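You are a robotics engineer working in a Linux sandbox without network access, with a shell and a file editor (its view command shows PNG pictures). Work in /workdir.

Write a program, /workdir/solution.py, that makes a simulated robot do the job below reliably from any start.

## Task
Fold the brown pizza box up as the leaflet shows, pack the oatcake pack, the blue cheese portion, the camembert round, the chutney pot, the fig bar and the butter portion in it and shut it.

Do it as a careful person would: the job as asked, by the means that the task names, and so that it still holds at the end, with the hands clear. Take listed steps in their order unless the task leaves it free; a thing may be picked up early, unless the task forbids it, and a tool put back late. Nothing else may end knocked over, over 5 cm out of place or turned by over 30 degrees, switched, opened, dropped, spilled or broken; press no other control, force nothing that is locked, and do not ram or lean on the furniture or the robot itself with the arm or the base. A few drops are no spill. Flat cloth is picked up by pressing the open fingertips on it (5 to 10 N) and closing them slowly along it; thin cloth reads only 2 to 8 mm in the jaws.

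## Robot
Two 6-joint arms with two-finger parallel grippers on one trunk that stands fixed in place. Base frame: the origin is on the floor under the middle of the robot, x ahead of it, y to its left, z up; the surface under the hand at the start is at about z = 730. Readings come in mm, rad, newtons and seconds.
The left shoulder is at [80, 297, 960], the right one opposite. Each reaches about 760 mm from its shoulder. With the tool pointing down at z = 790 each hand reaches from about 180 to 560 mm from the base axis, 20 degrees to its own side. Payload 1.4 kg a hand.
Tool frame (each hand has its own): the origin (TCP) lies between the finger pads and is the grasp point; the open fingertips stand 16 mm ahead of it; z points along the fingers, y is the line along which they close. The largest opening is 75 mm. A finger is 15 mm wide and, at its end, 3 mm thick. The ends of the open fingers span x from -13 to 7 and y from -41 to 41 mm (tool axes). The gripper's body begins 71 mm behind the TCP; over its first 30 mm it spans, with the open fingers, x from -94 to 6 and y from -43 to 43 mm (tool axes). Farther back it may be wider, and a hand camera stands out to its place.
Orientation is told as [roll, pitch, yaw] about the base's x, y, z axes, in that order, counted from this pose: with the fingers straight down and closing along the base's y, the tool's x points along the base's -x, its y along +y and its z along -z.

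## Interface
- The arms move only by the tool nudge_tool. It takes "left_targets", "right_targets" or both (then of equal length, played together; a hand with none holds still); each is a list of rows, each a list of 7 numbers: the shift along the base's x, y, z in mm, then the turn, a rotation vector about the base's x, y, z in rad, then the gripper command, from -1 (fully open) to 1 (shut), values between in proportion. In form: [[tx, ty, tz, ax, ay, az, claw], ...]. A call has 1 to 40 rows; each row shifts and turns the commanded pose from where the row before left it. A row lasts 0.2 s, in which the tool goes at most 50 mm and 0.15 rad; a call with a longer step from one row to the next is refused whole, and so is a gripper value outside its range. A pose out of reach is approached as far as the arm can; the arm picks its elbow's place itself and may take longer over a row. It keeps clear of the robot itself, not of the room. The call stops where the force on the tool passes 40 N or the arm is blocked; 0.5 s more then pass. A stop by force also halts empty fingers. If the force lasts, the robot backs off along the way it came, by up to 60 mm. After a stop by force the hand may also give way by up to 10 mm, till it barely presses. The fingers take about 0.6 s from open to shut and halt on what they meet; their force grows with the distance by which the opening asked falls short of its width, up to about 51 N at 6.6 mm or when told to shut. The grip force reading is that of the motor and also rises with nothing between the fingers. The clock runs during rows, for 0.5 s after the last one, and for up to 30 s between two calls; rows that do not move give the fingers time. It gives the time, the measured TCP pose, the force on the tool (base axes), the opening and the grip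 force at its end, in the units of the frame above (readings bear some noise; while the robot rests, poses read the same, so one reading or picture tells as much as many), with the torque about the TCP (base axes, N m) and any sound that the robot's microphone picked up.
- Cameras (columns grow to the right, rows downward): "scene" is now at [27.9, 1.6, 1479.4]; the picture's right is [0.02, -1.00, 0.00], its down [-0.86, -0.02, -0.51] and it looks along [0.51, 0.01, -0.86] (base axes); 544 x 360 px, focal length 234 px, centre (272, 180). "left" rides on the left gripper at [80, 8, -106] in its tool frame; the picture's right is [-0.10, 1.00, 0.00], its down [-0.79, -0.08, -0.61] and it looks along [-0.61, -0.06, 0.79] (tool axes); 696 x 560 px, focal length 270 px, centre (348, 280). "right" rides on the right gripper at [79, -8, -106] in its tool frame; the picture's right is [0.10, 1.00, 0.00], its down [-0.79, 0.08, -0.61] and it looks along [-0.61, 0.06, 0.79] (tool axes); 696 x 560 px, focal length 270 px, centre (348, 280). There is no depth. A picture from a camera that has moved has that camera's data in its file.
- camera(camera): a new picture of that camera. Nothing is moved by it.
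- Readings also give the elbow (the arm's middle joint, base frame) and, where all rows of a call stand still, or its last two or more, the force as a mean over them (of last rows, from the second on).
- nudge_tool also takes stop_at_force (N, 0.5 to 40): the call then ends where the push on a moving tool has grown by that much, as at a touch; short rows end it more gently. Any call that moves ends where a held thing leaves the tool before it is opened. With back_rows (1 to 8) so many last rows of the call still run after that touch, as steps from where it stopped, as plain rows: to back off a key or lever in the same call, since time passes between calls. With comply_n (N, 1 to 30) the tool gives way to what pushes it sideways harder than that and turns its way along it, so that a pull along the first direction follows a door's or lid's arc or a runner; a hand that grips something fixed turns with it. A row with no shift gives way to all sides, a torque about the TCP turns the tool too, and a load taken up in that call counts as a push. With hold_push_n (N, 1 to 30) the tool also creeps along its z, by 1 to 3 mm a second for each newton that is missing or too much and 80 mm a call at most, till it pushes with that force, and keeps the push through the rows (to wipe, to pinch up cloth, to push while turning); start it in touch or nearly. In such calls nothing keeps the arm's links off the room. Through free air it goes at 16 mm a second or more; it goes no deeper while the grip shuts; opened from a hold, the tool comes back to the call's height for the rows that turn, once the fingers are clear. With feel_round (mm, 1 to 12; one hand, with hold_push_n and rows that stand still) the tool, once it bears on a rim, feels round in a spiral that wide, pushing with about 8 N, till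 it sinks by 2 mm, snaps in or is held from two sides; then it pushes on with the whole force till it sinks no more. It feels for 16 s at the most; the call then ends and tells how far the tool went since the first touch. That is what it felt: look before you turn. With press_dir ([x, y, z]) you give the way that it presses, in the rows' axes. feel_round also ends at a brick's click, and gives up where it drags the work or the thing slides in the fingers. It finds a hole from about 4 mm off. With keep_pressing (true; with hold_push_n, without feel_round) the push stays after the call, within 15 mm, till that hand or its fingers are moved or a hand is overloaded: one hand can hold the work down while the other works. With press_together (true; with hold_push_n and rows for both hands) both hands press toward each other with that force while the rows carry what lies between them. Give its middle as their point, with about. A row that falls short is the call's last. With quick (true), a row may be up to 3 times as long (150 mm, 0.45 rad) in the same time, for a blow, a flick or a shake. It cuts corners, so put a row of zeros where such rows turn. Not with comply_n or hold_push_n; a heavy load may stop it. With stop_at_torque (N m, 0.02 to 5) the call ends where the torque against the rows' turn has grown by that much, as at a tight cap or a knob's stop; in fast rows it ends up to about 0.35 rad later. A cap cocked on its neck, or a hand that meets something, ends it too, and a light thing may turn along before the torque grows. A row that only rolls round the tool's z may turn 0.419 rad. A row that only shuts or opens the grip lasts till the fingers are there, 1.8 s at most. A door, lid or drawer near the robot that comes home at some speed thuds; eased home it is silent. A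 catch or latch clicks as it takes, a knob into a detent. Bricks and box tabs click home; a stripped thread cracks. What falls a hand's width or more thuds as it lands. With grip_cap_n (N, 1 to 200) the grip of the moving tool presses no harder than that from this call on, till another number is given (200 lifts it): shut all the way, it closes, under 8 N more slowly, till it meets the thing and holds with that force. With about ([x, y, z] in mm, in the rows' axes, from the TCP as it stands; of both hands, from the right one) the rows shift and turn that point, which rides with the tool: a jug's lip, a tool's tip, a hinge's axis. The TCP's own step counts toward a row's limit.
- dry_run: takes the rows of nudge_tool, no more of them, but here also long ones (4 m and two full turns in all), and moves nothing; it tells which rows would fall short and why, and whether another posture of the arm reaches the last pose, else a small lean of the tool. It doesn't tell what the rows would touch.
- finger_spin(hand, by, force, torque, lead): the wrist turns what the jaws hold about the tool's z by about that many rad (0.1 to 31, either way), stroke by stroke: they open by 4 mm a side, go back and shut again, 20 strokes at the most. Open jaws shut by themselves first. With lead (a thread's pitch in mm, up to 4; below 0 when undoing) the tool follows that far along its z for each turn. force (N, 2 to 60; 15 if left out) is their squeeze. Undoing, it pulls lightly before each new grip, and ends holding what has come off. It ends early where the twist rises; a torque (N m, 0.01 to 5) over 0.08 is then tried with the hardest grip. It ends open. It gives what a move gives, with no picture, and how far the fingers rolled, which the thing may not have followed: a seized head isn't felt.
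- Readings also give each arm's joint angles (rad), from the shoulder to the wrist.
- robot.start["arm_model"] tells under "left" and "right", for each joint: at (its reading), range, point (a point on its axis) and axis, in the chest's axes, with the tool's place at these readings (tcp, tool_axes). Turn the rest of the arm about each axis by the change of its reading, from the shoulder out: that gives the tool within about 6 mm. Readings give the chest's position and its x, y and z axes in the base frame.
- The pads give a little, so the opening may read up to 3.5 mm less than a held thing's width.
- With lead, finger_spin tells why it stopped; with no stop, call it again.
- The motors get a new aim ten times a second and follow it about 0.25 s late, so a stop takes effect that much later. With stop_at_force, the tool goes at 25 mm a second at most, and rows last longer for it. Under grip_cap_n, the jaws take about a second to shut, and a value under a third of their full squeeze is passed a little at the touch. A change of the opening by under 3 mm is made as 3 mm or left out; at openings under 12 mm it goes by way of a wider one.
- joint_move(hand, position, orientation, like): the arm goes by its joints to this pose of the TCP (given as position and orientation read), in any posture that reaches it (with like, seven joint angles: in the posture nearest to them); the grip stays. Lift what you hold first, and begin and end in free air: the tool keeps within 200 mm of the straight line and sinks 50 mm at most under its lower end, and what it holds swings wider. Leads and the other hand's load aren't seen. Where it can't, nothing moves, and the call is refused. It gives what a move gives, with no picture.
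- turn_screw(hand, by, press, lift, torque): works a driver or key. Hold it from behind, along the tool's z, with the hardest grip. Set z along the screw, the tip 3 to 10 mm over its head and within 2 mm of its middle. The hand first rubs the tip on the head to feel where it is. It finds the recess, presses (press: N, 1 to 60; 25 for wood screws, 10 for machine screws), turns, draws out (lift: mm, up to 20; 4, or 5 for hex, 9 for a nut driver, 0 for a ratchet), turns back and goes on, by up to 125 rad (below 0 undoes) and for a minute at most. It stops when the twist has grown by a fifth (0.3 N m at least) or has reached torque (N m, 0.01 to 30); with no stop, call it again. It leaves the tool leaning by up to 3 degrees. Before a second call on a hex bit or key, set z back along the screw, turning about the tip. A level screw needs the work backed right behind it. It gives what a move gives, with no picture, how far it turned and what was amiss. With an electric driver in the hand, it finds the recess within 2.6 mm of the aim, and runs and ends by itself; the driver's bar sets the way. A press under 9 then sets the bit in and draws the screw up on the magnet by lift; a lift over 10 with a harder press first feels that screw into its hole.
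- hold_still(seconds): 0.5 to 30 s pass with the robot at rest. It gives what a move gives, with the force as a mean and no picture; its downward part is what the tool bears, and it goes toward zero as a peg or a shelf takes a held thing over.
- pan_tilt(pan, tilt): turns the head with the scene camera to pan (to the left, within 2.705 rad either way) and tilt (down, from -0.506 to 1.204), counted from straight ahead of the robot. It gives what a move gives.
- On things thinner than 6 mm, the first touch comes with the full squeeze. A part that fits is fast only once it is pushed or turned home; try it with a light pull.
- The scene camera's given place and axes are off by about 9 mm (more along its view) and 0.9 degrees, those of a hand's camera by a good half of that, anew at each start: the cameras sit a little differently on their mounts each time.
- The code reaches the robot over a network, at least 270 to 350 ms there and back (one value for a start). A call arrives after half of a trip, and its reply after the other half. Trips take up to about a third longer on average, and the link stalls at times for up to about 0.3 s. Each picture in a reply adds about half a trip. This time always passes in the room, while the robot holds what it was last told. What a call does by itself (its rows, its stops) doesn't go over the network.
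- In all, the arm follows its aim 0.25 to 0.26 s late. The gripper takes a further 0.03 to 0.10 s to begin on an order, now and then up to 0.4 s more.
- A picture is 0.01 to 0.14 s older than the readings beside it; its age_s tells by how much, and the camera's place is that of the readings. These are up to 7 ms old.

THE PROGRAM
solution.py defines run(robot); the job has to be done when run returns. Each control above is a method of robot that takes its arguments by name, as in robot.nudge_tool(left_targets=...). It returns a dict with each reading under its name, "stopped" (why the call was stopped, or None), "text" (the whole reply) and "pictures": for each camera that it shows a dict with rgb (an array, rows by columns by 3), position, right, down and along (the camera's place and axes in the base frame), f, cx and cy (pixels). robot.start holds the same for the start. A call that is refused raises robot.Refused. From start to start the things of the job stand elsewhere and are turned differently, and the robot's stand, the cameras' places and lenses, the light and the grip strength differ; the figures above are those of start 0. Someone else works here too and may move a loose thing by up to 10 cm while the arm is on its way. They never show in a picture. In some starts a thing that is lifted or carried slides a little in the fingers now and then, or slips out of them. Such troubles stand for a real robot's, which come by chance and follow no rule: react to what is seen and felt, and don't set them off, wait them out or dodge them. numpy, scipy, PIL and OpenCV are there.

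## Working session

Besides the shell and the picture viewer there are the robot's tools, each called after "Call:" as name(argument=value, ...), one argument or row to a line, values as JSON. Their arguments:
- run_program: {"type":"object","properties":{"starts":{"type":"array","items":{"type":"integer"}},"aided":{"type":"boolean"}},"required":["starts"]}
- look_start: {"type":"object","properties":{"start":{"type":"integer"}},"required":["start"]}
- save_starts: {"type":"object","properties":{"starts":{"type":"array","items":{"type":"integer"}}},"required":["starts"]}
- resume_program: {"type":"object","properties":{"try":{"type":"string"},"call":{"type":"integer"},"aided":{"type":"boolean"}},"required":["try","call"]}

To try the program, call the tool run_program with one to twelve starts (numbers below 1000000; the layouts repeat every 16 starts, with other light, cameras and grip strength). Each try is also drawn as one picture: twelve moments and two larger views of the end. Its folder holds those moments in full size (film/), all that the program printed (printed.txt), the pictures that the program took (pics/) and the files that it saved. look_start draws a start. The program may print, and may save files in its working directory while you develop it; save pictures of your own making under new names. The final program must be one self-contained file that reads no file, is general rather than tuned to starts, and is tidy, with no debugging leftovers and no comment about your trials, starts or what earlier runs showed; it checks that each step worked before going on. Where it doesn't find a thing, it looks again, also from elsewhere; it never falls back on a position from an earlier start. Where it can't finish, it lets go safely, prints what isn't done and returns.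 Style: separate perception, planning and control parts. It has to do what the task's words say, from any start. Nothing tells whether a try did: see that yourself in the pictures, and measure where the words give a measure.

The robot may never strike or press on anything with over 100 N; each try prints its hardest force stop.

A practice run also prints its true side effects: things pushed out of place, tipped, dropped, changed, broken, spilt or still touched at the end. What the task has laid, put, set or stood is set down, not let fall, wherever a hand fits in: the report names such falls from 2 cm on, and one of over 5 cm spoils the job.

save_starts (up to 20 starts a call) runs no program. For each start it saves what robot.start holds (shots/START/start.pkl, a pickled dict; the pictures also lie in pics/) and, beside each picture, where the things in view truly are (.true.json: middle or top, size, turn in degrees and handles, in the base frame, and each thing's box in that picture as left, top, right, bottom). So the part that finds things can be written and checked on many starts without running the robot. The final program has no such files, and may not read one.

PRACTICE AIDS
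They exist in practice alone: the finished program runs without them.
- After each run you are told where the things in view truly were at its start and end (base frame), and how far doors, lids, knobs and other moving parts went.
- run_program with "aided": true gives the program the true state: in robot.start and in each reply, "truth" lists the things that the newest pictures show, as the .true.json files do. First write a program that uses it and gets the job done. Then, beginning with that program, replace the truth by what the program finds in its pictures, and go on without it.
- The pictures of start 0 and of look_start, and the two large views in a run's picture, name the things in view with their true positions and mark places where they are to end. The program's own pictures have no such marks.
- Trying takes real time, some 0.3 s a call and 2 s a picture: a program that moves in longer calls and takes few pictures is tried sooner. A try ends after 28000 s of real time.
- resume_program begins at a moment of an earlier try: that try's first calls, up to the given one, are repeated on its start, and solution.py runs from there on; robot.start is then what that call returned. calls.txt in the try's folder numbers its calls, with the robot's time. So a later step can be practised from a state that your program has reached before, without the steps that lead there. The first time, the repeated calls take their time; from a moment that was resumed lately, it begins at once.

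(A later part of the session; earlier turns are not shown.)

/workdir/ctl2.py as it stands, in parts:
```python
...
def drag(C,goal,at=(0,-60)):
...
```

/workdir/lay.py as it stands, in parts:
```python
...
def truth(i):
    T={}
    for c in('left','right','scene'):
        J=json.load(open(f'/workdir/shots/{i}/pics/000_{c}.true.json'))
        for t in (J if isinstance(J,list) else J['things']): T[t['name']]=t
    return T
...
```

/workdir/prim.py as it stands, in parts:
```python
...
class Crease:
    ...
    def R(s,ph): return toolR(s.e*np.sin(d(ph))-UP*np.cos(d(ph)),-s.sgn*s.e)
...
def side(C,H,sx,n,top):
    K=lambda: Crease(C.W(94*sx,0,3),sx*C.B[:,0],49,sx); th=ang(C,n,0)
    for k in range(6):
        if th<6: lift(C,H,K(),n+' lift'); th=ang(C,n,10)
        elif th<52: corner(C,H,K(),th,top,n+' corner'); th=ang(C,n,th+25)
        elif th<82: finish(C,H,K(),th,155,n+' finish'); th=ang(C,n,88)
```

```bash
cd /workdir && cat kin.py && cat ctl2.py && cat prim.py && cat e23.py
```

```text
import numpy as np, pickle
from scipy.spatial.transform import Rotation as Rot
R0=np.diag([-1.,1.,-1.])
def ori(rpy): return Rot.from_euler('xyz',rpy).as_matrix()@R0
def rpy(R): return Rot.from_matrix(R@R0).as_euler('xyz')
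def rod(a,t):
    K=np.array([[0,-a[2],a[1]],[a[2],0,-a[0]],[-a[1],a[0],0]])
    return np.eye(3)+np.sin(t)*K+(1-np.cos(t))*K@K
IDX=[0,1,3,4,5,6]
class Arm:
    def __init__(s,st,h):
        m=st['arm_model'][h]; c=np.array(st['chest position'])
        s.at=np.array(m['at'])[IDX]; s.rng=np.array(m['range'])[IDX]
        s.pt=np.array(m['point'])[IDX]+c; s.ax=np.array(m['axis'])[IDX]; s.ax/=np.linalg.norm(s.ax,axis=1)[:,None]
        s.tcp=np.array(m['tcp'])+c; s.R=Rot.from_matrix(np.array(m['tool_axes']).T).as_matrix()
    def chain(s,q):
        R=np.eye(3);t=np.zeros(3);P=[];A=[]
        for i in range(6):
            P.append(R@s.pt[i]+t);A.append(R@s.ax[i])
            Ri=rod(s.ax[i],q[i]-s.at[i]); t=t+R@(s.pt[i]-Ri@s.pt[i]); R=R@Ri
        return R@s.tcp+t,R@s.R,np.array(P),np.array(A)
    def fk(s,q): return s.chain(q)[:2]
    def jac(s,q):
        p,R,P,A=s.chain(q); return np.vstack([np.cross(A,p-P).T,A.T])
    def ik(s,p,R,q=None,n=60):
        q=np.array(s.at if q is None else q,float)
        W=np.array([1,1,1,150,150,150.])
        for _ in range(n):
            pc,Rc,P,A=s.chain(q)
            e=np.r_[p-pc,Rot.from_matrix(R@Rc.T).as_rotvec()]*W
            if np.linalg.norm(e)<0.02: break
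            J=np.vstack([np.cross(A,pc-P).T,A.T])*W[:,None]
            d=np.linalg.solve(J.T@J+25*np.eye(6),J.T@e); d*=min(1,0.4/np.abs(d).max())
            q=np.clip(q+d,s.rng[:,0],s.rng[:,1])
        return q,np.linalg.norm(e)
def spheres(A,q,w=75):
    p,R,P,X=A.chain(q); S=[]
    for t in np.linspace(0,1,6): S.append([*(P[1]+(P[2]-P[1])*t),45]); S.append([*(P[2]+(P[3]-P[2])*t),45-8*t])
    S.append([*P[3],48]); c=P[5]+X[5]*((P[4]-P[5])@X[5]); u=(P[4]-c)/np.linalg.norm(P[4]-c)
    S+= [[*c,38],[*(c+u*45),38],[*((c+P[3])/2+u*40),38]]
    for x,y,z,r in [(-44,0,-125,34),(-44,0,-90,34),(-70,-35,-87,25),(-70,35,-87,25),(-15,-35,-87,25),(-15,35,-87,25),(92,0,-118,24),(45,0,-130,14),(0,0,-135,14)]+[(x,s*(w/2+t),z,r) for s in(-1,1) for x,z,r,t in[(0,8,9,0),(-8,-12,16,2),(-20,-40,26,5),(-60,-60,20,12),(-15,-60,20,12)]]:
        S.append([*(p+R@[x,y,z]),r])
    return np.array(S)
def gap(a,b): return (np.linalg.norm(a[:,None,:3]-b[None,:,:3],axis=2)-a[:,None,3]-b[None,:,3]).min()
def start(i): return pickle.load(open(f'/workdir/shots/{i}/start.pkl','rb'))
FRIC=np.array([0.0048,0.017,0.012,0.013,0.012,0.010])
KP=np.array([80,80,80,10,10,10.])
FLEX=np.radians([.2,.03,.11,.4,.32,.3])
d=np.radians
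np.set_printoptions(precision=1,suppress=True,linewidth=170)
def grav(A,q):
    p,R,P,X=A.chain(q); M=[((P[1]+P[2])/2,1.4,2),((P[2]+P[3])/2,1.0,3),((P[3]+P[4])/2,.45,4),(P[5],.4,5),(p+R@[-30,0,-80],.75,6)]
    return np.array([sum(-9.81*m*((c-P[j])[1]*X[j][0]-(c-P[j])[0]*X[j][1]) for c,m,k in M if k>j)/1000 for j in range(6)])
def toolR(z,y):
    z=np.array(z,float); z/=np.linalg.norm(z); y=np.array(y,float); y-=z*(y@z); y/=np.linalg.norm(y)
    return np.c_[np.cross(y,z),y,z]
def tipoff(side,w): return np.array([0,side*w/2,16.])
class Hand:
    def __init__(s,st,name):
        s.name=name; s.arm=Arm(st,name); s.off=np.zeros(6); s.tau=np.zeros(6); s.read(st)
        s.cp,s.cR=s.arm.fk(s.qm); s.cp,s.cR=np.array(st[name+'_position']),ori(st[name+'_orientation']); s.cq=s.qm.copy(); s.goal=s.q.copy(); s.lead=np.zeros(6); s.u=s.qm.copy()
        s.w=75.; s.sq=0.; s.f=np.zeros(3); s.load=0.; s.side=0; s.m=np.zeros(3)
    def setoff(s,off): s.goal=s.goal+off-s.off; s.off=np.array(off)
    def read(s,r):
        h=s.name; s.qm,_=s.arm.ik(np.array(r[h+'_position']),ori(r[h+'_orientation']),np.array(r[h+'_joint angles'])[IDX])
        s.q=s.qm+s.off+FLEX*(grav(s.arm,s.qm)-s.tau); s.p,s.R=s.arm.fk(s.q)
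        s.width=r[h+'_gripper_width']; s.force=np.array(r[h+'_ft_force']); s.mom=np.array(r[h+'_moment']); s.grip=r[h+'_gripper_force']
    def resync(s,r):
        s.tau=np.zeros(6); s.read(r); s.cp,s.cR=np.array(r[s.name+'_position']),ori(r[s.name+'_orientation']); s.cq=s.qm.copy(); s.u=s.qm.copy(); s.goal=s.q.copy(); s.lead=np.zeros(6); s.f=np.zeros(3); s.m=np.zeros(3)
    def claw(s): return float(np.clip(1-2*(s.w-s.sq)/75.,-1,1))
    def row(s,q):
        s.goal=q.copy(); p,R,P,A=s.arm.chain(q); s.tau=np.cross(A,p+R@tipoff(s.load,s.w)-P)@s.f/1000+A@s.m
        u=q-s.off-FLEX*grav(s.arm,q)+s.tau*(FLEX+1/KP)
        s.lead=np.clip(s.lead+4*(u-s.u),-FRIC,FRIC); s.u=u
        s.cq=np.clip(u+s.lead,s.arm.rng[:,0]+0.01,s.arm.rng[:,1]-0.01); p,R=s.arm.fk(s.cq)
        step=np.r_[p-s.cp,Rot.from_matrix(R@s.cR.T).as_rotvec()]; s.cp,s.cR=p,R
        n=int(max(np.linalg.norm(step[:3])/49,np.linalg.norm(step[3:])/.148))+1
        return [[*map(float,step/n),s.claw()]]*n
    def to(s,p,R,w=None,f=(0,0,0),side=0,load=None,sq=0.,speed=120.,turn=.55,m=(0,0,0)):
        w0,f0,l0,s0,m0=s.w,s.f,s.load,s.sq,s.m; w=w0 if w is None else w; f=np.array(f,float); m=np.array(m,float); load=side if load is None else load; s.side=side
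        p0,Ra=s.arm.fk(s.goal); p0=p0+Ra@tipoff(side,w0); rv=Rot.from_matrix(R@Ra.T).as_rotvec(); p=np.array(p,float); rows=[]
        n=int(max(np.linalg.norm(p-p0)/(speed*.2),np.linalg.norm(rv)/(turn*.2),np.linalg.norm(f-f0)/4,abs(w-w0)/(speed*.2)))+1
        for k in np.arange(1,n+1)/n:
            s.w,s.f,s.load,s.sq,s.m=w0+(w-w0)*k,f0+(f-f0)*k,l0+(load-l0)*k,sq,m0+(m-m0)*k; Rk=Rot.from_rotvec(rv*k).as_matrix()@Ra
            q,e=s.arm.ik(p0+(p-p0)*k-Rk@tipoff(side,s.w),Rk,s.goal); rows+=s.row(q)
        if e>1: print('IK short',s.name,p,round(e,1))
        return rows
    def still(s,n): return [[0.]*6+[s.claw()]]*n
STATE=('cp','cR','cq','goal','lead','u','w','sq','f','load','side','m','tau','off')
class Ctl:
    def __init__(s,robot,resume=None):
        s.states={}; s.robot=robot; st=robot.start; s.H={h:Hand(st,h) for h in('left','right')}; s.L=s.H['left']; s.Rt=s.H['right']; s.last=st; s.n=0; s.log=[]; s.moves=[]; s.fake=type(robot).__name__=='Fake'; s.T={}; s.note(st)
        import atexit; atexit.register(s.save)
        if resume and not s.fake:
            import glob; D=glob.glob(f'/workdir/runs/{resume[0]}*')[0]; s.n=resume[1]; s.states={k:v for k,v in pickle.load(open(D+'/states.pkl','rb')).items() if k<=s.n}
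            for h,H in s.H.items(): H.__dict__.update(s.states[max(s.states)][h]); H.read(st)
    def note(s,r):
        s.new=set()
        for t in r.get('truth') or []: s.T[t['name'].replace('brown pizza ','')]=t; s.new.add(t['name'].replace('brown pizza ',''))
    def send(s,right=None,left=None,**kw):
        rows={h:v for h,v in(('right',right),('left',left)) if v}; n=max(len(v) for v in rows.values())
        for h in rows: rows[h]=rows[h]+s.H[h].still(n-len(rows[h]))
        for k in range(0,n,40):
            r=s.robot.nudge_tool(**{h+'_targets':v[k:k+40] for h,v in rows.items()},**kw); s.n+=1; s.take(r)
            if r['stopped']:
                print('STOP',r['stopped'][:70])
                for h in rows: s.H[h].resync(r)
                break
        s.moves.append({h:(H.cq.copy(),H.qm.copy(),H.force,H.mom,H.f,H.lead.copy()) for h,H in s.H.items()})
        s.states[s.n]={h:{k:getattr(H,k) for k in STATE} for h,H in s.H.items()}
        return r
    def wait(s,t): s.take(s.robot.hold_still(seconds=t)); s.n+=1
    def take(s,r):
        s.last=r; s.note(r)
        for H in s.H.values(): H.read(r)
        for k,v in r.items():
            if k not in ('stopped','text','time_s','chest position','chest axes','head pan, tilt','truth','pictures') and not k.startswith(('left_','right_')) and 'joints allow' not in k and not k.startswith('stop'): print('EXTRA',s.n,k,v); assert 'out of reach' not in k
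    def pic(s,cam='right'):
        r=s.robot.camera(camera=cam); s.n+=1; P=dict(r['pictures'][cam]); P['cam']=cam; P['truth']=r.get('truth'); P['n']=s.n; s.note(r)
        P['hands']={h:(H.qm.copy(),H.tau.copy(),H.width) for h,H in s.H.items()}; s.log.append(P); return P
    def say(s,tag='',h='right'):
        H=s.H[h]; g,Rg=H.arm.fk(H.goal); t=H.p+H.R@tipoff(H.side,H.width); f=lambda v:' '.join(f'{x:.0f}' for x in v)
        ang=' '.join(f"{n[4:].replace('right ','n').replace('left ','f').replace('front','F').replace('back','B').replace(' ','')}={t['now']:.0f}" for n,t in s.T.items() if n in s.new and abs(t.get('now',0))>=.8); b=s.T['box']
        print(s.n,tag,f"tip({f((t-s.c)@s.B)}) e({f((t-g-Rg@tipoff(H.side,H.w))@s.B)}) r({f(np.degrees(Rot.from_matrix(H.R@Rg.T).as_rotvec())@s.B*10)}) F({f(H.force@s.B)}) M({f(H.mom@s.B*100)}) w{H.width:.0f} g{H.grip:.0f} | {ang} [{f(b['centre'][:2])} {b['yaw']%360-180:.0f} t{b['tilt']}]")
    def save(s):
        for n in('states','log','moves'): pickle.dump(getattr(s,n),open(n+'.pkl','wb'))
    def frame(s,c,yaw): s.B=Rot.from_euler('z',np.radians(yaw)).as_matrix(); s.c=np.array([c[0],c[1],730.])
    def reframe(s):
        if s.fake and hasattr(s,'c'): return
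        b=s.T['box']; s.frame(b['centre'],b['yaw']+180.)
    def W(s,*p): return s.c+s.B@np.array(p,float)
def drag(C,goal,at=(0,-60)):
    R=ori(d([0,0,0])); W=C.W; H=C.Rt; p=W(*at,3)
    C.send(H.to(p+[0,0,50],R,75,speed=200)); C.send(H.to(p+[0,0,5],R,speed=80)+H.to(p,R,f=[0,0,-8]))
    for k in range(4):
        C.reframe(); e=np.r_[goal-C.c[:2],0]
        if np.linalg.norm(e)<4: break
        p=p+e; C.send(H.to(p,R,f=3.5*e/np.linalg.norm(e)+[0,0,-8],speed=60))
        if C.fake: C.c=C.c+e
    C.send(H.to(p,R)+H.to(p+[0,0,60],R)); C.reframe(); C.say('dragged')
OFF3={'right':d([1.29,-0.25,0.22,-2.35,1.88,0.6]),'left':d([0.34,2.02,-3.61,2.23,2.49,-2.04])}
def pinch(C,H,c,e,L,th0,th1,name,a=None,N=18,S=12,phmax=35,pull=0,cam='right',sgn=1,verbose=True):
    """c: crease point on the card's top (base frame), e: outward unit vector"""
    e=np.array(e,float); up=np.array([0,0,1.])
    def RR(t): return toolR(e*np.sin(d(t))-up*np.cos(d(t)),-sgn*e)
    def wv(th,ph): return a*np.cos(d(ph))+L*np.cos(d(th-ph))+3*np.sin(d(th-ph)),-a*np.sin(d(ph))+L*np.sin(d(th-ph))-3*np.cos(d(th-ph))
    if a is None: a=min(69-L*np.cos(d(th0))-3*np.sin(d(th0)),40)
    p=c-a*e; F=-N*up-pull*e; ph=-3 if th0<20 else 0
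    C.send(H.to(p+up*(20+L*np.sin(d(th0))),RR(ph),75,side=sgn)+H.to(p+up*5,RR(ph),side=sgn,speed=60))
    C.send(H.to(p,RR(ph),f=-N*up,side=sgn,load=sgn*(.4 if th0<20 else 1))); w,v0=wv(th0,ph)
    C.send(H.to(p,RR(ph),w-1,f=F,side=sgn,load=sgn*(.6 if th0<20 else 1),sq=8)+H.still(2),grip_cap_n=S); C.pic(cam); C.say(f'{name} closed',H.name)
    a=H.width-(w-a)+1; p=c-a*e; v0=max(v0,0); rows=[]; T=np.linspace(th0,th1,int((th1-th0)/(2.5 if th0<5 else 5))+1)[1:]
    for k,th in enumerate(T):
        P=np.linspace(-3,phmax,200); P=P[P>=ph-.01]; ph=P[np.argmin(abs(wv(th,P)[1]-(v0 if th0>5 else wv(th0,-3)[1])))]
        rows+=H.to(p,RR(ph),max(wv(th,ph)[0],0),f=F,side=sgn,sq=15)
        if k==len(T)//2 or k==len(T)-1: C.send(rows+H.still(1)); rows=[]; C.pic(cam); C.say(f'{name} th{th:.0f} ph{ph:.0f} w{H.w:.0f} a{a:.0f}',H.name)
    r=max(0.6*(th1-12),th0); ph2=min(ph,max(r-35,0) if r>20 else ph)
    C.send(H.to(p,RR(ph2),min(wv(r,ph2)[0]+10,75),f=-8*up,side=sgn,speed=60),grip_cap_n=200)
    C.send(H.to(p+up*5,RR(ph2),side=sgn)+H.to(p+up*60,RR(0),side=sgn)); C.pic(cam); C.say(f'{name} up',H.name)
def corner(C,H,c,e,L,th0,phs,name,N=14,S=25,cam='right',sgn=1,hold=0,ph0=-3,shut=False):
    e=np.array(e,float); up=np.array([0,0,1.]); ax=np.cross(e,up)
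    def RR(t): return toolR(e*np.sin(d(t))-up*np.cos(d(t)),-sgn*e)
    p=c-3*e; F=-N*up; ph=ph0; w=min(L*np.cos(d(th0-ph))+20,75)
    C.send(H.to(p+up*(20+L*np.sin(d(th0))),RR(ph),w,side=sgn)+H.to(p+up*5,RR(ph),side=sgn,speed=60)+H.to(p,RR(ph),f=F,side=sgn))
    C.send(H.to(p,RR(ph),w-15,f=F,side=sgn,sq=15)+H.still(2),grip_cap_n=S); C.pic(cam); C.say(f'{name} closed',H.name); p=c-e
    for ph in phs:
        if shut: C.send(H.to(p,H.arm.fk(H.goal)[1],H.width,f=F,side=sgn,sq=75,m=H.m)+H.still(5),grip_cap_n=200); C.pic(cam); C.say(f'{name} shut',H.name)
        C.send(H.to(p,RR(ph),H.width,f=F,side=sgn,sq=75 if shut else 15,m=ax*.7,turn=.35)); C.pic(cam); C.say(f'{name} ph{ph}',H.name)
    for k in range(hold): C.wait(15); C.pic(cam); C.say('held',H.name)
    p=c-4*e; C.send(H.to(p,RR(max(ph-45,0)),H.width,f=-8*up,side=sgn,sq=5)+H.to(p,RR(max(ph-45,0)),65,f=-8*up,side=sgn),grip_cap_n=200)
    C.send(H.to(p+up*5,RR(0),side=sgn)+H.to(p+up*60,RR(0),side=sgn)); C.pic(cam); C.say(f'{name} up',H.name)
UP=np.array([0,0,1.])
def ang(C,n,k): return k if C.fake else C.T['box '+n]['now']
class Crease:
    def __init__(s,c,e,L,sgn): s.c,s.e,s.L,s.sgn=c,np.array(e,float),L,sgn
    def R(s,ph): return toolR(s.e*np.sin(d(ph))-UP*np.cos(d(ph)),-s.sgn*s.e)
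    def wv(s,a,th,ph):
        x,z=a+s.L*np.cos(d(th))+1.5*np.sin(d(th)),s.L*np.sin(d(th))-1.5*np.cos(d(th))-1.5
        return x*np.cos(d(ph))+z*np.sin(d(ph)),-x*np.sin(d(ph))+z*np.cos(d(ph))
def land(C,H,K,a,th0,ph,N,load,w=75):
    p=K.c-a*K.e; g=K.sgn
    C.send(H.to(p+UP*max(60,H.p[2]-760),K.R(ph),w,side=g,speed=200,turn=.7)+H.to(p+UP*6,K.R(ph),side=g,speed=90)+H.to(p,K.R(ph),f=-N*UP,side=g,load=g*load)); return p
def leave(C,H,K,p,ph,w,name):
    g=K.sgn
    C.send(H.to(p,K.R(ph),H.width,f=-8*UP,side=g,sq=2)+H.to(p,K.R(ph),w,f=-8*UP,side=g),grip_cap_n=200)
    C.send(H.to(p+UP*5,K.R(ph),side=g)+H.to(p+UP*65,K.R(0),side=g)); C.pic(); C.say(name+' up'); C.reframe()
def lift(C,H,K,name,a=18,N=22,S=15,top=20):
    g=K.sgn; p=land(C,H,K,a,0,-3,N,.4); F=-N*UP-2*K.e
    C.send(H.to(p,K.R(-3),K.L+a-2,f=F,side=g,load=.6*g,sq=8)+H.still(2),grip_cap_n=S); C.say(name+' closed'); w=H.width
    C.send(H.to(p,K.R(8),w,f=F,side=g,sq=25,turn=.14)+H.to(p,K.R(top),w,f=F,side=g,sq=25,turn=.25)); C.pic(); C.say(name+' rolled')
    leave(C,H,K,p,top,75,name)
def corner(C,H,K,th0,top,name):
    g=K.sgn; a,N=(10,20) if th0<20 else (4,15); F=-N*UP; w=K.wv(a,th0,-3)[0]; p=land(C,H,K,a,th0,-3,N,.6 if th0<15 else 1,min(w+16,75))
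    C.send(H.to(p,K.R(-3),w,f=F,side=g,sq=10)+H.still(2),grip_cap_n=14); C.say(name+' closed')
    C.send(H.to(p,K.R(15),H.width,f=F,side=g,sq=20,turn=.3)); C.say(name+' r15'); p=K.c-K.e
    C.send(H.to(p,K.R(top),H.width,f=-12*UP,side=g,sq=75,m=.3*np.cross(K.e,UP),turn=.3)+H.still(4),grip_cap_n=25); C.pic(); C.say(name+' top')
    leave(C,H,K,K.c-4*K.e,top-25 if H.width>25 else 0,65,name)
def finish(C,H,K,th0,th1,name,a=36,top=25,N=18,hold=8):
    g=K.sgn; F=-N*UP; p=land(C,H,K,a,th0,0,N,1,min(K.wv(a,th0,0)[0]+16,75)); rows=[]
    for th in np.linspace(th0,th1,14):
        ph=np.interp(th,[th0,th1-10],[0,top]); rows+=H.to(p,K.R(ph),max(K.wv(a,th,ph)[0],0),f=F,side=g)
    C.send(rows+H.still(2),grip_cap_n=20); C.pic(); C.say(name+f' w{H.w:.0f}'); C.wait(hold)
    leave(C,H,K,p,5,62,name)
def side(C,H,sx,n,top):
    K=lambda: Crease(C.W(94*sx,0,3),sx*C.B[:,0],49,sx); th=ang(C,n,0)
    for k in range(6):
        if th<6: lift(C,H,K(),n+' lift'); th=ang(C,n,10)
        elif th<52: corner(C,H,K(),th,top,n+' corner'); th=ang(C,n,th+25)
        elif th<82: finish(C,H,K(),th,155,n+' finish'); th=ang(C,n,88)
def run(robot):
    C=Ctl(robot); H=C.Rt; H.setoff(OFF3['right']); C.L.setoff(OFF3['left']); C.reframe(); W=C.W
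    drag(C,np.array([415,-260.]),at=(0,-70)); C.send(H.to(W(60,-20,80),ori(d([0,0,60])),speed=200)); C.pic()
    side(C,H,1,'left side',45)
    C.send(H.to(W(-50,0,90),ori(d([0,0,90])),speed=200)); C.pic()
    side(C,H,-1,'right side',38)
```

Call:
run_program(
  starts=[3],
)

```text
start 3: the program ran to its end; ended at 29 s after 84 calls; force stops 0; side effects: none; picture: runs/030_start3/film.png
truly, at the start (base frame, mm): brown pizza box middle [419.0, -136.0, 731.0], turned -179.0 degrees; oatcake pack middle [337.0, 185.0, 743.0], turned -85.0 degrees; brown pizza box inside top [419.0, -138.0, 733.0], turned -179.0 degrees; blue cheese portion middle [343.0, 109.0, 742.0], turned -85.0 degrees; camembert round middle [422.0, 192.0, 743.0], turned -85.0 degrees; chutney pot middle [428.0, 117.0, 743.0], turned -85.0 degrees; fig bar middle [506.0, 200.0, 742.0], turned -85.0 degrees; butter portion middle [513.0, 124.0, 742.0], turned -85.0 degrees; brown pizza box right front ear middle [297.0, -14.0, 731.0], turned to -0.0 degrees (shut 90.0, open 0.0); brown pizza box right side middle [300.0, -139.0, 731.0], turned to 0.0 degrees (shut 90.0, open 0.0); brown pizza box front wall middle [415.0, -12.0, 731.0], turned to -0.0 degrees (shut 90.0, open 0.0); brown pizza box wall top middle [415.0, 15.0, 731.0], turned to -0.0 degrees (shut 90.0, open 0.0); brown pizza box inner wall middle [414.0, 43.0, 731.0], turned to 0.0 degrees (shut 90.0, open 0.0); brown pizza box right back ear middle [303.0, -262.0, 731.0], turned to 0.0 degrees (shut 90.0, open 0.0); steel tray middle [425.0, 154.0, 736.0], turned -85.0 degrees; brown pizza box left front ear middle [534.0, -8.0, 731.0], turned to -0.0 degrees (shut 90.0, open 0.0)
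truly, at the end (base frame, mm): brown pizza box middle [419.0, -136.0, 731.0], turned -179.0 degrees; oatcake pack middle [337.0, 185.0, 743.0], turned -85.0 degrees; brown pizza box inside top [419.0, -138.0, 733.0], turned -179.0 degrees; blue cheese portion middle [343.0, 109.0, 742.0], turned -85.0 degrees; camembert round middle [422.0, 192.0, 743.0], turned -85.0 degrees; chutney pot middle [428.0, 117.0, 743.0], turned -85.0 degrees; fig bar middle [506.0, 200.0, 742.0], turned -85.0 degrees; butter portion middle [513.0, 124.0, 742.0], turned -85.0 degrees; brown pizza box right front ear middle [297.0, -14.0, 731.0], turned to -0.0 degrees (shut 90.0, open 0.0); brown pizza box right side middle [300.0, -139.0, 731.0], turned to 0.0 degrees (shut 90.0, open 0.0); brown pizza box front wall middle [415.0, -12.0, 731.0], turned to -0.0 degrees (shut 90.0, open 0.0); brown pizza box wall top middle [415.0, 15.0, 731.0], turned to -0.0 degrees (shut 90.0, open 0.0); brown pizza box inner wall middle [414.0, 43.0, 731.0], turned to 0.0 degrees (shut 90.0, open 0.0); brown pizza box right back ear middle [303.0, -262.0, 731.0], turned to 0.0 degrees (shut 90.0, open 0.0); steel tray middle [425.0, 154.0, 736.0], turned -85.0 degrees; brown pizza box left front ear middle [534.0, -8.0, 731.0], turned to -0.0 degrees (shut 90.0, open 0.0)
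truly, parts that move: brown pizza box right front ear turns from 90 (shut) to 0 (open) degrees: -0 at the start, -0 to -0 on the way, -0 at the end; brown pizza box right side turns from 90 (shut) to 0 (open) degrees: 0 at the start, 0 to 0 on the way, 0 at the end; brown pizza box front wall turns from 90 (shut) to 0 (open) degrees: -0 at the start, -0 to -0 on the way, -0 at the end; brown pizza box wall top turns from 90 (shut) to 0 (open) degrees: -0 at the start, -0 to -0 on the way, -0 at the end; brown pizza box inner wall turns from 90 (shut) to 0 (open) degrees: 0 at the start, 0 to 0 on the way, 0 at the end; brown pizza box right back ear turns from 90 (shut) to 0 (open) degrees: 0 at the start, 0 to 0 on the way, 0 at the end; brown pizza box left front ear turns from 90 (shut) to 0 (open) degrees: -0 at the start, -0 to -0 on the way, -0 at the end
right hand would fall short: row 15, 16, 17, 18, 19, 20, 21, 22, 23, 24, 25, 26, 27, 28 (row 15: the arm would meet the robot's body; short by 9.0 mm and 0.0 rad; no clear posture reaches the last pose from here)
-400 690 [254, 190, 158, 0, 190, 270, 246]
-400 746 [238, 230, 206, 0, 230, 254, 310]
-400 810 [246, 230, 206, 0, 230, 174, 214]
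-300 690 [254, 190, 158, 0, 190, 270, 246]
-300 746 [0, 230, 206, 0, 230, 262, 310]
-300 810 [246, 230, 206, 0, 230, 222, 246]
-200 690 [254, 190, 158, 0, 190, 270, 246]
-200 746 [238, 230, 206, 0, 230, 262, 310]
-200 810 [246, 230, 206, 0, 230, 174, 238]
-100 690 [254, 190, 158, 0, 0, 270, 246]
-100 746 [238, 230, 206, 0, 0, 262, 310]
-100 810 [246, 230, 206, 0, 0, 174, 198]
```

```bash
cd /workdir && cat fake.py show.py fitc.py cal2.py
```

```text
"""ideal kinematic stand-in for the robot: catches crashes and unreachable poses"""
import sys,runpy,os,numpy as np
from kin import *
from lay import truth
class Fake:
    class Refused(Exception): pass
    def __init__(s,i):
        s.start=start(i); s.T=list(truth(i).values()); s.start['truth']=s.T; s.r={k:v for k,v in s.start.items() if k!='pictures'}
        s.A={h:Arm(s.start,h) for h in('left','right')}; s.p={h:np.array(s.r[h+'_position']) for h in s.A}; s.R={h:ori(s.r[h+'_orientation']) for h in s.A}; s.q={h:np.array(s.r[h+'_joint angles'])[IDX] for h in s.A}; s.t=0; s.n=0
    def nudge_tool(s,left_targets=None,right_targets=None,**kw):
        s.n+=1
        for h,rows in(('left',left_targets),('right',right_targets)):
            if rows is None: continue
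            assert 1<=len(rows)<=40
            for r in rows:
                if np.linalg.norm(r[:3])>50 or np.linalg.norm(r[3:6])>.15 or abs(r[6])>1: print('REFUSED',s.n,h,np.round(r,2))
                s.p[h]=s.p[h]+r[:3]; s.R[h]=Rot.from_rotvec(r[3:6]).as_matrix()@s.R[h]; s.q[h],e=s.A[h].ik(s.p[h],s.R[h],s.q[h])
                P=s.A[h].chain(s.q[h])[2]
                if min(P[3][0],P[4][0])<165 and min(P[3][2],P[4][2])<945: print('PLATE',s.n,h,P[3].round(),P[4].round())
            n=len(rows); s.r[h+'_position']=list(s.p[h]); s.r[h+'_orientation']=list(rpy(s.R[h])); s.r[h+'_joint angles']=list(np.insert(s.q[h],2,0)); s.r[h+'_gripper_width']=(1-rows[-1][6])*37.5
        g=gap(*[spheres(s.A[h],s.q[h],s.r[h+'_gripper_width']) for h in s.A])
        if g<15: print('ARMGAP',s.n,round(g))
        s.t+=n*.2+.8; s.r['time_s']=s.t
        return dict(s.r,stopped=None,pictures={})
    def hold_still(s,seconds): s.n+=1; return dict(s.r,stopped=None,pictures={})
    def pan_tilt(s,**k): s.n+=1; return dict(s.r,stopped=None,pictures=s.start['pictures'])
    def camera(s,camera): s.n+=1; return dict(pictures=s.start['pictures'],truth=s.T)
if __name__=='__main__':
    os.makedirs('/tmp/fake',exist_ok=True); os.chdir('/tmp/fake'); F=Fake(int(sys.argv[1])); runpy.run_path('/workdir/solution.py')['run'](F); print('END',F.n,F.t)
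import sys,glob
from mont import *
run=glob.glob(f'/workdir/runs/{sys.argv[1]}*')[0]; F=sorted(f for f in glob.glob(run+'/pics/*.png') if not f.split('/')[-1].startswith('000'))
if len(sys.argv)<3: print([f.split('/')[-1][:-4] for f in F]); sys.exit()
sel=F if sys.argv[2]=='all' else [f for f in F if sys.argv[2] in f.split('/')[-1]] if sys.argv[2][0].isalpha() else [f for v in sys.argv[2].split(',') for f in F if int(f.split('/')[-1].split('_')[0])==int(v)]
sc=float(sys.argv[3]) if len(sys.argv)>3 else .7
crop=eval(sys.argv[4]) if len(sys.argv)>4 else None
ims=[Image.open(f).convert('RGB').rotate(0 if 'scene' in f else 180) for f in sel]
w=(crop[2]-crop[0] if crop else max(i.width for i in ims))*sc
mont(ims,'/workdir/v/m.png',min(len(ims),int(1700//w)),sc,crop=crop,labels=[f.split('/')[-1][:-4] for f in sel])
from rect import *
from scipy.optimize import least_squares
from scipy.ndimage import gaussian_filter1d, map_coordinates
CRE=[((-94,-90),(-94,90)),((94,-90),(94,90)),((-85,99),(85,99)),((-85,-99.2),(85,-99.2)),((-85,-148.2),(85,-148.2)),((-80,-336.3),(80,-336.3)),((-89.6,-160),(-89.6,-325)),((89.6,-160),(89.6,-325)),
 ((-100,95.4),(-138,95.4)),((100,95.4),(138,95.4)),((-100,-95.9),(-138,-95.9)),((100,-95.9),(138,-95.9))]
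def samples(segs,step=10):
    C=[];N=[];T=[]
    for a,b in segs:
        a=np.array(a,float);b=np.array(b,float);L=np.linalg.norm(b-a);t=(b-a)/L;n=max(int(L/step),1)
        for k in range(n): C.append(a+(b-a)*(k+.5)/n);T.append(t);N.append([-t[1],t[0]])
    z=lambda v,h:np.c_[v,np.full(len(v),h)]
    return z(C,3),z(T,0),z(N,0)
def fit(P,B,R,t,ranges=(14,8,5,4)):
    g=np.log(P['rgb'].astype('f4').mean(2)+5); dark=cv2.dilate((P['rgb'].max(2).astype(int)-P['rgb'].min(2)<18).astype('u1'),np.ones((5,5)))
    C,T,N=samples(CRE); C=C@B[0].T+B[1];T=T@B[0].T;N=N@B[0].T
    for rg in ranges:
        s=np.arange(-rg-8,rg+8.1,.5); a=np.linspace(-5,5,9)
        G=C[:,None,None]+N[:,None,None]*s[None,:,None,None]+T[:,None,None]*a[None,None,:,None]
        uv,d=proj(P,R,t,G); ok=((d>10)&(uv[...,0]>1)&(uv[...,0]<g.shape[1]-2)&(uv[...,1]>1)&(uv[...,1]<g.shape[0]-2))
        pr=map_coordinates(g,[uv[...,1],uv[...,0]],order=1).mean(2)
        bad=map_coordinates(dark,[uv[...,1],uv[...,0]],order=0).max((1,2))
        ok=ok.all((1,2))&(bad==0)
        rid=gaussian_filter1d(pr,4,axis=1)-gaussian_filter1d(pr,10,axis=1,mode='nearest')
        rid[:,:16]=0;rid[:,-16:]=0
        k=rid.argmin(1); st=-rid.min(1); ok&=(st>0.012)&(st<0.08)&(k>16)&(k<len(s)-17)
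        M=C+N*s[k][:,None]; uv,_=proj(P,R,t,M[ok]); ray=np.c_[(uv-[P['cx'],P['cy']])/P['f'],np.ones(len(uv))]
        def res(x):
            w=ray@(R@Rot.from_rotvec(x[:3]).as_matrix().T); tt=t+x[3:]
            X=tt+w*((733-tt[2])/w[:,2])[:,None]
            return np.r_[((X-C[ok])*N[ok]).sum(1),x[:3]*3,x[3:]*.02]
        o=least_squares(res,np.zeros(6),loss='cauchy',f_scale=max(.6,rg/6),x_scale=[.01]*3+[1]*3); x=o.x
        R=R@Rot.from_rotvec(x[:3]).as_matrix().T; t=t+x[3:]
    return R,t,ok.sum(),np.median(abs(o.fun[:-6]))
if __name__=='__main__':
    np.set_printoptions(precision=1,suppress=True)
    L=pickle.load(open('runs/005_start3/log.pkl','rb')); B=boxT([419,-136],1.5); S=0;W=0
    for i,P in enumerate(L[:-1]):
        R0,t0=camRt(P); R,t,n,e=fit(P,B,R0,t0); H=P['hands'][P['cam']]
        dR=R.T@R0; tip=t+dR@(H[0]-t0)
        print(i,P['cam'],n,round(e,2),'dcam',t-t0,'drot',np.degrees(Rot.from_matrix(dR).as_rotvec()),'in tool',np.degrees(Rot.from_matrix(dR).as_rotvec())@H[1],'dtcp',tip-H[0],np.sign(H[3]))
        if i in (0,1,2,3,4,5,6,7,8,11,13,15,16,17,19):
            im=rectify(P,R,t,B,s=3).astype('f4').mean(2); Q=dict(P); Q['rgb']=cv2.erode((P['rgb'].max(2).astype(int)-P['rgb'].min(2)>25).astype('u1')|(np.arange(560)<230)[:,None].astype('u1'),np.ones((5,5))).astype('f4')
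            m=cv2.erode((rectify(Q,R,t,B,s=3)>.99).astype('f4'),np.ones((5,5)))
            lg=np.log(np.maximum(im,0)+5); hp=lg-cv2.GaussianBlur(lg*m,(0,0),25)/(cv2.GaussianBlur(m,(0,0),25)+1e-6)
            ys=np.arange(230,-400,-1/3); xs=np.arange(165,-165,-1/3); c=(t-B[1])@B[0]
            w=m/((xs[:,None]-c[0])**2+(ys[None]-c[1])**2+c[2]**2)**3*1e12
            S=S+hp*w;W=W+w
    im=np.clip(S/(W+1e-9)*700+140,0,255).astype('u1'); im=cv2.cvtColor(im,cv2.COLOR_GRAY2RGB)
    for y in range(-400,230,50): cv2.putText(im,str(y),((230-y)*3,12),0,.4,(255,0,0)); cv2.line(im,((230-y)*3,0),((230-y)*3,25),(255,0,0))
    for x in range(-150,151,50): cv2.putText(im,str(x),(0,(165-x)*3),0,.4,(255,0,0)); cv2.line(im,(0,(165-x)*3),(25,(165-x)*3),(255,0,0))
    Image.fromarray(im).save('v/m.png')
from cal import *
out=pickle.load(open('cal3.pkl','rb')); st=start(3)
def grav(A,q):
    p,R,P,X=A.chain(q); M=[((P[1]+P[2])/2,1.4,2),((P[2]+P[3])/2,1.0,3),((P[3]+P[4])/2,.45,4),(P[5],.4,5),(p+R@[-30,0,-80],.75,6)]
    return np.array([sum(np.cross(c-P[j],[0,0,-9.81*m])@X[j] for c,m,k in M if k>j)/1000 for j in range(6)])
for h in('right','left'):
  A=Arm(st,h); O=[o for o in out if o['h']==h and o['n']>=35]; G=sorted({o['g'] for o in O})
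  for o in O: o['tg']=grav(A,o['q']); p,R,P,X=A.chain(o['q']); o['te']=-np.cross(X,p+16*R[:,2]-P)@o['f']/1000; o['mR']=R.T@o['R0'].T; o['mt']=R.T@(o['t0']-p)
  for use in([0,0,0,0],[1,0,0,0],[1,1,0,0],[1,1,1,0],[1,1,1,1]):
    def res(x):
        r=[]
        for o in O:
            q=o['q']+x[:6]+use[0]*x[12:18]*o['te']+use[1]*x[12:18]*o['tg']+use[2]*x[18:24]*np.tanh((o['tg']+o['te'])/.15)+use[3]*x[24:30]*np.sign(o['lead'])
            p,R=A.fk(q); Rc=R@Rot.from_rotvec(x[6:9]).as_matrix()@o['mR']; t=p+R@(o['mt']+x[9:12]*100)
            b=x[30+3*G.index(o['g']):][:3]; Rb=Rot.from_rotvec([0,0,b[2]]).as_matrix(); c=np.array([400,-140,0])
            Rm=Rb@o['R'].T; tm=c+Rb@(o['t']-c)+[b[0]*100,b[1]*100,0]; dR=Rm@Rc.T
            r.append(np.r_[tm+dR@(p-t)-p,np.degrees(Rot.from_matrix(dR).as_rotvec())*2])
        return np.r_[np.ravel(r),x[:12]*10,x[12:30]*20,x[30:]*100]
    s=least_squares(res,np.zeros(30+3*len(G)),loss='cauchy',f_scale=1); x=s.x; r=s.fun[:6*len(O)].reshape(-1,6)
    print(h,use,len(O),'res',1.48*np.median(abs(r),0)/[1,1,1,2,2,2],'\n off',np.degrees(x[:6]),'mount',np.degrees(x[6:9]),x[9:12]*100,'\n flex',np.degrees(x[12:18]),'back',np.degrees(x[18:24]),'dir',np.degrees(x[24:30]))
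```

```bash
cd /workdir
cat lay.py rect.py top.py | head -80; python3 - <<'E'
from lay import truth
import numpy as np
for i in range(16):
    T=truth(i); 
    if i==0: print({k:(v.get('size')) for k,v in T.items()})
    t=T.get('steel tray'); b=T['box'] if 'box' in T else T.get('brown pizza box')
    l=[v for k,v in T.items() if 'leaf' in k]
    if t:
        a=np.radians(t['yaw']); R=np.array([[np.cos(a),-np.sin(a)],[np.sin(a),np.cos(a)]]); s=np.array(t['size'][:2])/2
        P=[(np.array(t['centre'][:2])+R@(s*k)).round() for k in([1,1],[1,-1],[-1,-1],[-1,1])]; P.sort(key=lambda p:p[1])
        print(i,b['centre'][:2],round(b['yaw']%360-180),'tray',[tuple(map(int,p)) for p in P[:3]],'leaf',[(v['centre'][:2],v['yaw'],v['size'][:2]) for v in l])
E
```

```text
import json,glob,numpy as np
def truth(i):
    T={}
    for c in('left','right','scene'):
        J=json.load(open(f'/workdir/shots/{i}/pics/000_{c}.true.json'))
        for t in (J if isinstance(J,list) else J['things']): T[t['name']]=t
    return T
if __name__=='__main__':
  np.set_printoptions(precision=0,suppress=True,linewidth=200)
  for i in range(16):
    T=truth(i); b=T['brown pizza box']; a=np.radians(b['yaw']+180); B=np.array([[np.cos(a),-np.sin(a)],[np.sin(a),np.cos(a)]]); c=np.array(b['centre'][:2])
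    t=T['steel tray']; g=np.radians(t['yaw']); G=np.array([[np.cos(g),-np.sin(g)],[np.sin(g),np.cos(g)]])
    K=(np.array([[80,135],[-80,135],[-80,-135],[80,-135]])@G.T+t['centre'][:2]-c)@B
    Lb=(np.array([60,300])-c)@B; Rb=(np.array([60,-300])-c)@B
    print(i,c,(b['yaw']+360)%360-180,'L',Lb,int(np.linalg.norm(Lb)),'R',Rb,int(np.linalg.norm(Rb)),'tray minY',int(K[:,1].min()),'at X',int(K[K[:,1].argmin(),0]),'ctr',K.mean(0),'yaw',round((t['yaw']-b['yaw'])%180), [n for n in T if 'pizza' not in n and n.split()[0] not in('oatcake','blue','camembert','chutney','fig','butter','steel')])
import numpy as np, cv2, pickle
from PIL import Image
from scipy.spatial.transform import Rotation as Rot
def camRt(P): 
    R=np.array([P['right'],P['down'],P['along']]); U,_,V=np.linalg.svd(R); return U@V,np.array(P['position'])
def proj(P,R,t,X):
    c=(X-t)@R.T; return np.stack([P['cx']+P['f']*c[...,0]/c[...,2],P['cy']+P['f']*c[...,1]/c[...,2]],-1),c[...,2]
def boxT(c,yaw):
    a=np.radians(yaw); return np.array([[np.cos(a),-np.sin(a),0],[np.sin(a),np.cos(a),0],[0,0,1]]),np.array([c[0],c[1],730.])
def rectify(P,R,t,B,s=2.5,X=(-165,165),Y=(-400,230),z=3):
    ys=np.arange(Y[1],Y[0],-1/s); xs=np.arange(X[1],X[0],-1/s)
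    G=np.stack([np.repeat(xs[:,None],len(ys),1),np.repeat(ys[None],len(xs),0),np.full((len(xs),len(ys)),z)],-1)
    uv,d=proj(P,R,t,G@B[0].T+B[1]); uv[d<1]=-10
    return cv2.remap(P['rgb'],uv[...,0].astype('f4'),uv[...,1].astype('f4'),cv2.INTER_CUBIC)
import numpy as np,cv2
from kin import start
from PIL import Image
ims=[]
for i in range(16):
    P=start(i)['pictures']['scene']
    xs=np.arange(1000,100,-4.); ys=np.arange(600,-1100,-4.); Y,X=np.meshgrid(ys,xs)
    v=np.stack([X,Y,0*X+730],-1)-P['position']; z=v@P['along']
    im=cv2.remap(np.array(P['rgb']),(P['cx']+P['f']*(v@P['right'])/z).astype('f4'),(P['cy']+P['f']*(v@P['down'])/z).astype('f4'),cv2.INTER_LINEAR)
    for y in(0,-300,-600,-900): cv2.line(im,(int((600-y)/4),215),(int((600-y)/4),225),(255,255,0),1)
    for x in(300,500,700): cv2.line(im,(0,int((1000-x)/4)),(10,int((1000-x)/4)),(255,255,0),1)
    cv2.putText(im,str(i),(2,14),0,.5,(255,0,0),2); ims.append(im)
Image.fromarray(np.vstack([np.hstack(ims[k:k+4]) for k in range(0,16,4)])).save('v/top.png')
{'brown pizza box': [188.0, 198.0, 3.0], 'oatcake pack': [44.0, 54.0, 18.0], 'brown pizza box inside': [161.0, 161.0], 'blue cheese portion': [40.0, 52.0, 17.0], 'camembert round': [44.0, 44.0, 18.0], 'chutney pot': [42.0, 42.0, 18.0], 'fig bar': [30.0, 55.0, 17.0], 'butter portion': [34.0, 42.0, 16.0], 'brown pizza box right front ear': None, 'steel tray': [160.0, 270.0, 12.0], 'brown pizza box right side': None, 'brown pizza box front wall': None, 'brown pizza box wall top': None, 'brown pizza box inner wall': None, 'brown pizza box right back ear': None, 'brown pizza box left front ear': None}
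0 [495.0, -238.0] -3 tray [(335, 64), (602, 106), (310, 222)] leaf []
2 [547.0, -152.0] -22 tray [(452, 124), (611, 137), (429, 393)] leaf []
3 [419.0, -136.0] 1 tray [(297, 63), (566, 86), (284, 222)] leaf []
4 [508.0, -145.0] 2 tray [(431, 82), (583, 131), (347, 339)] leaf []
5 [394.0, -192.0] -6 tray [(272, 54), (430, 79), (230, 321)] leaf []
6 [533.0, -262.0] -10 tray [(641, -1), (375, 46), (669, 156)] leaf []
7 [512.0, -208.0] -13 tray [(629, 46), (362, 88), (654, 204)] leaf []
10 [396.0, -283.0] 2 tray [(501, -58), (245, 30), (553, 94)] leaf []
11 [405.0, -173.0] -35 tray [(571, 76), (301, 90), (579, 236)] leaf []
12 [507.0, -186.0] 12 tray [(390, 93), (549, 110), (361, 362)] leaf []
14 [509.0, -159.0] 10 tray [(509, 81), (650, 156), (382, 320)] leaf []
15 [531.0, -108.0] -23 tray [(661, 104), (395, 151), (689, 261)] leaf []
```

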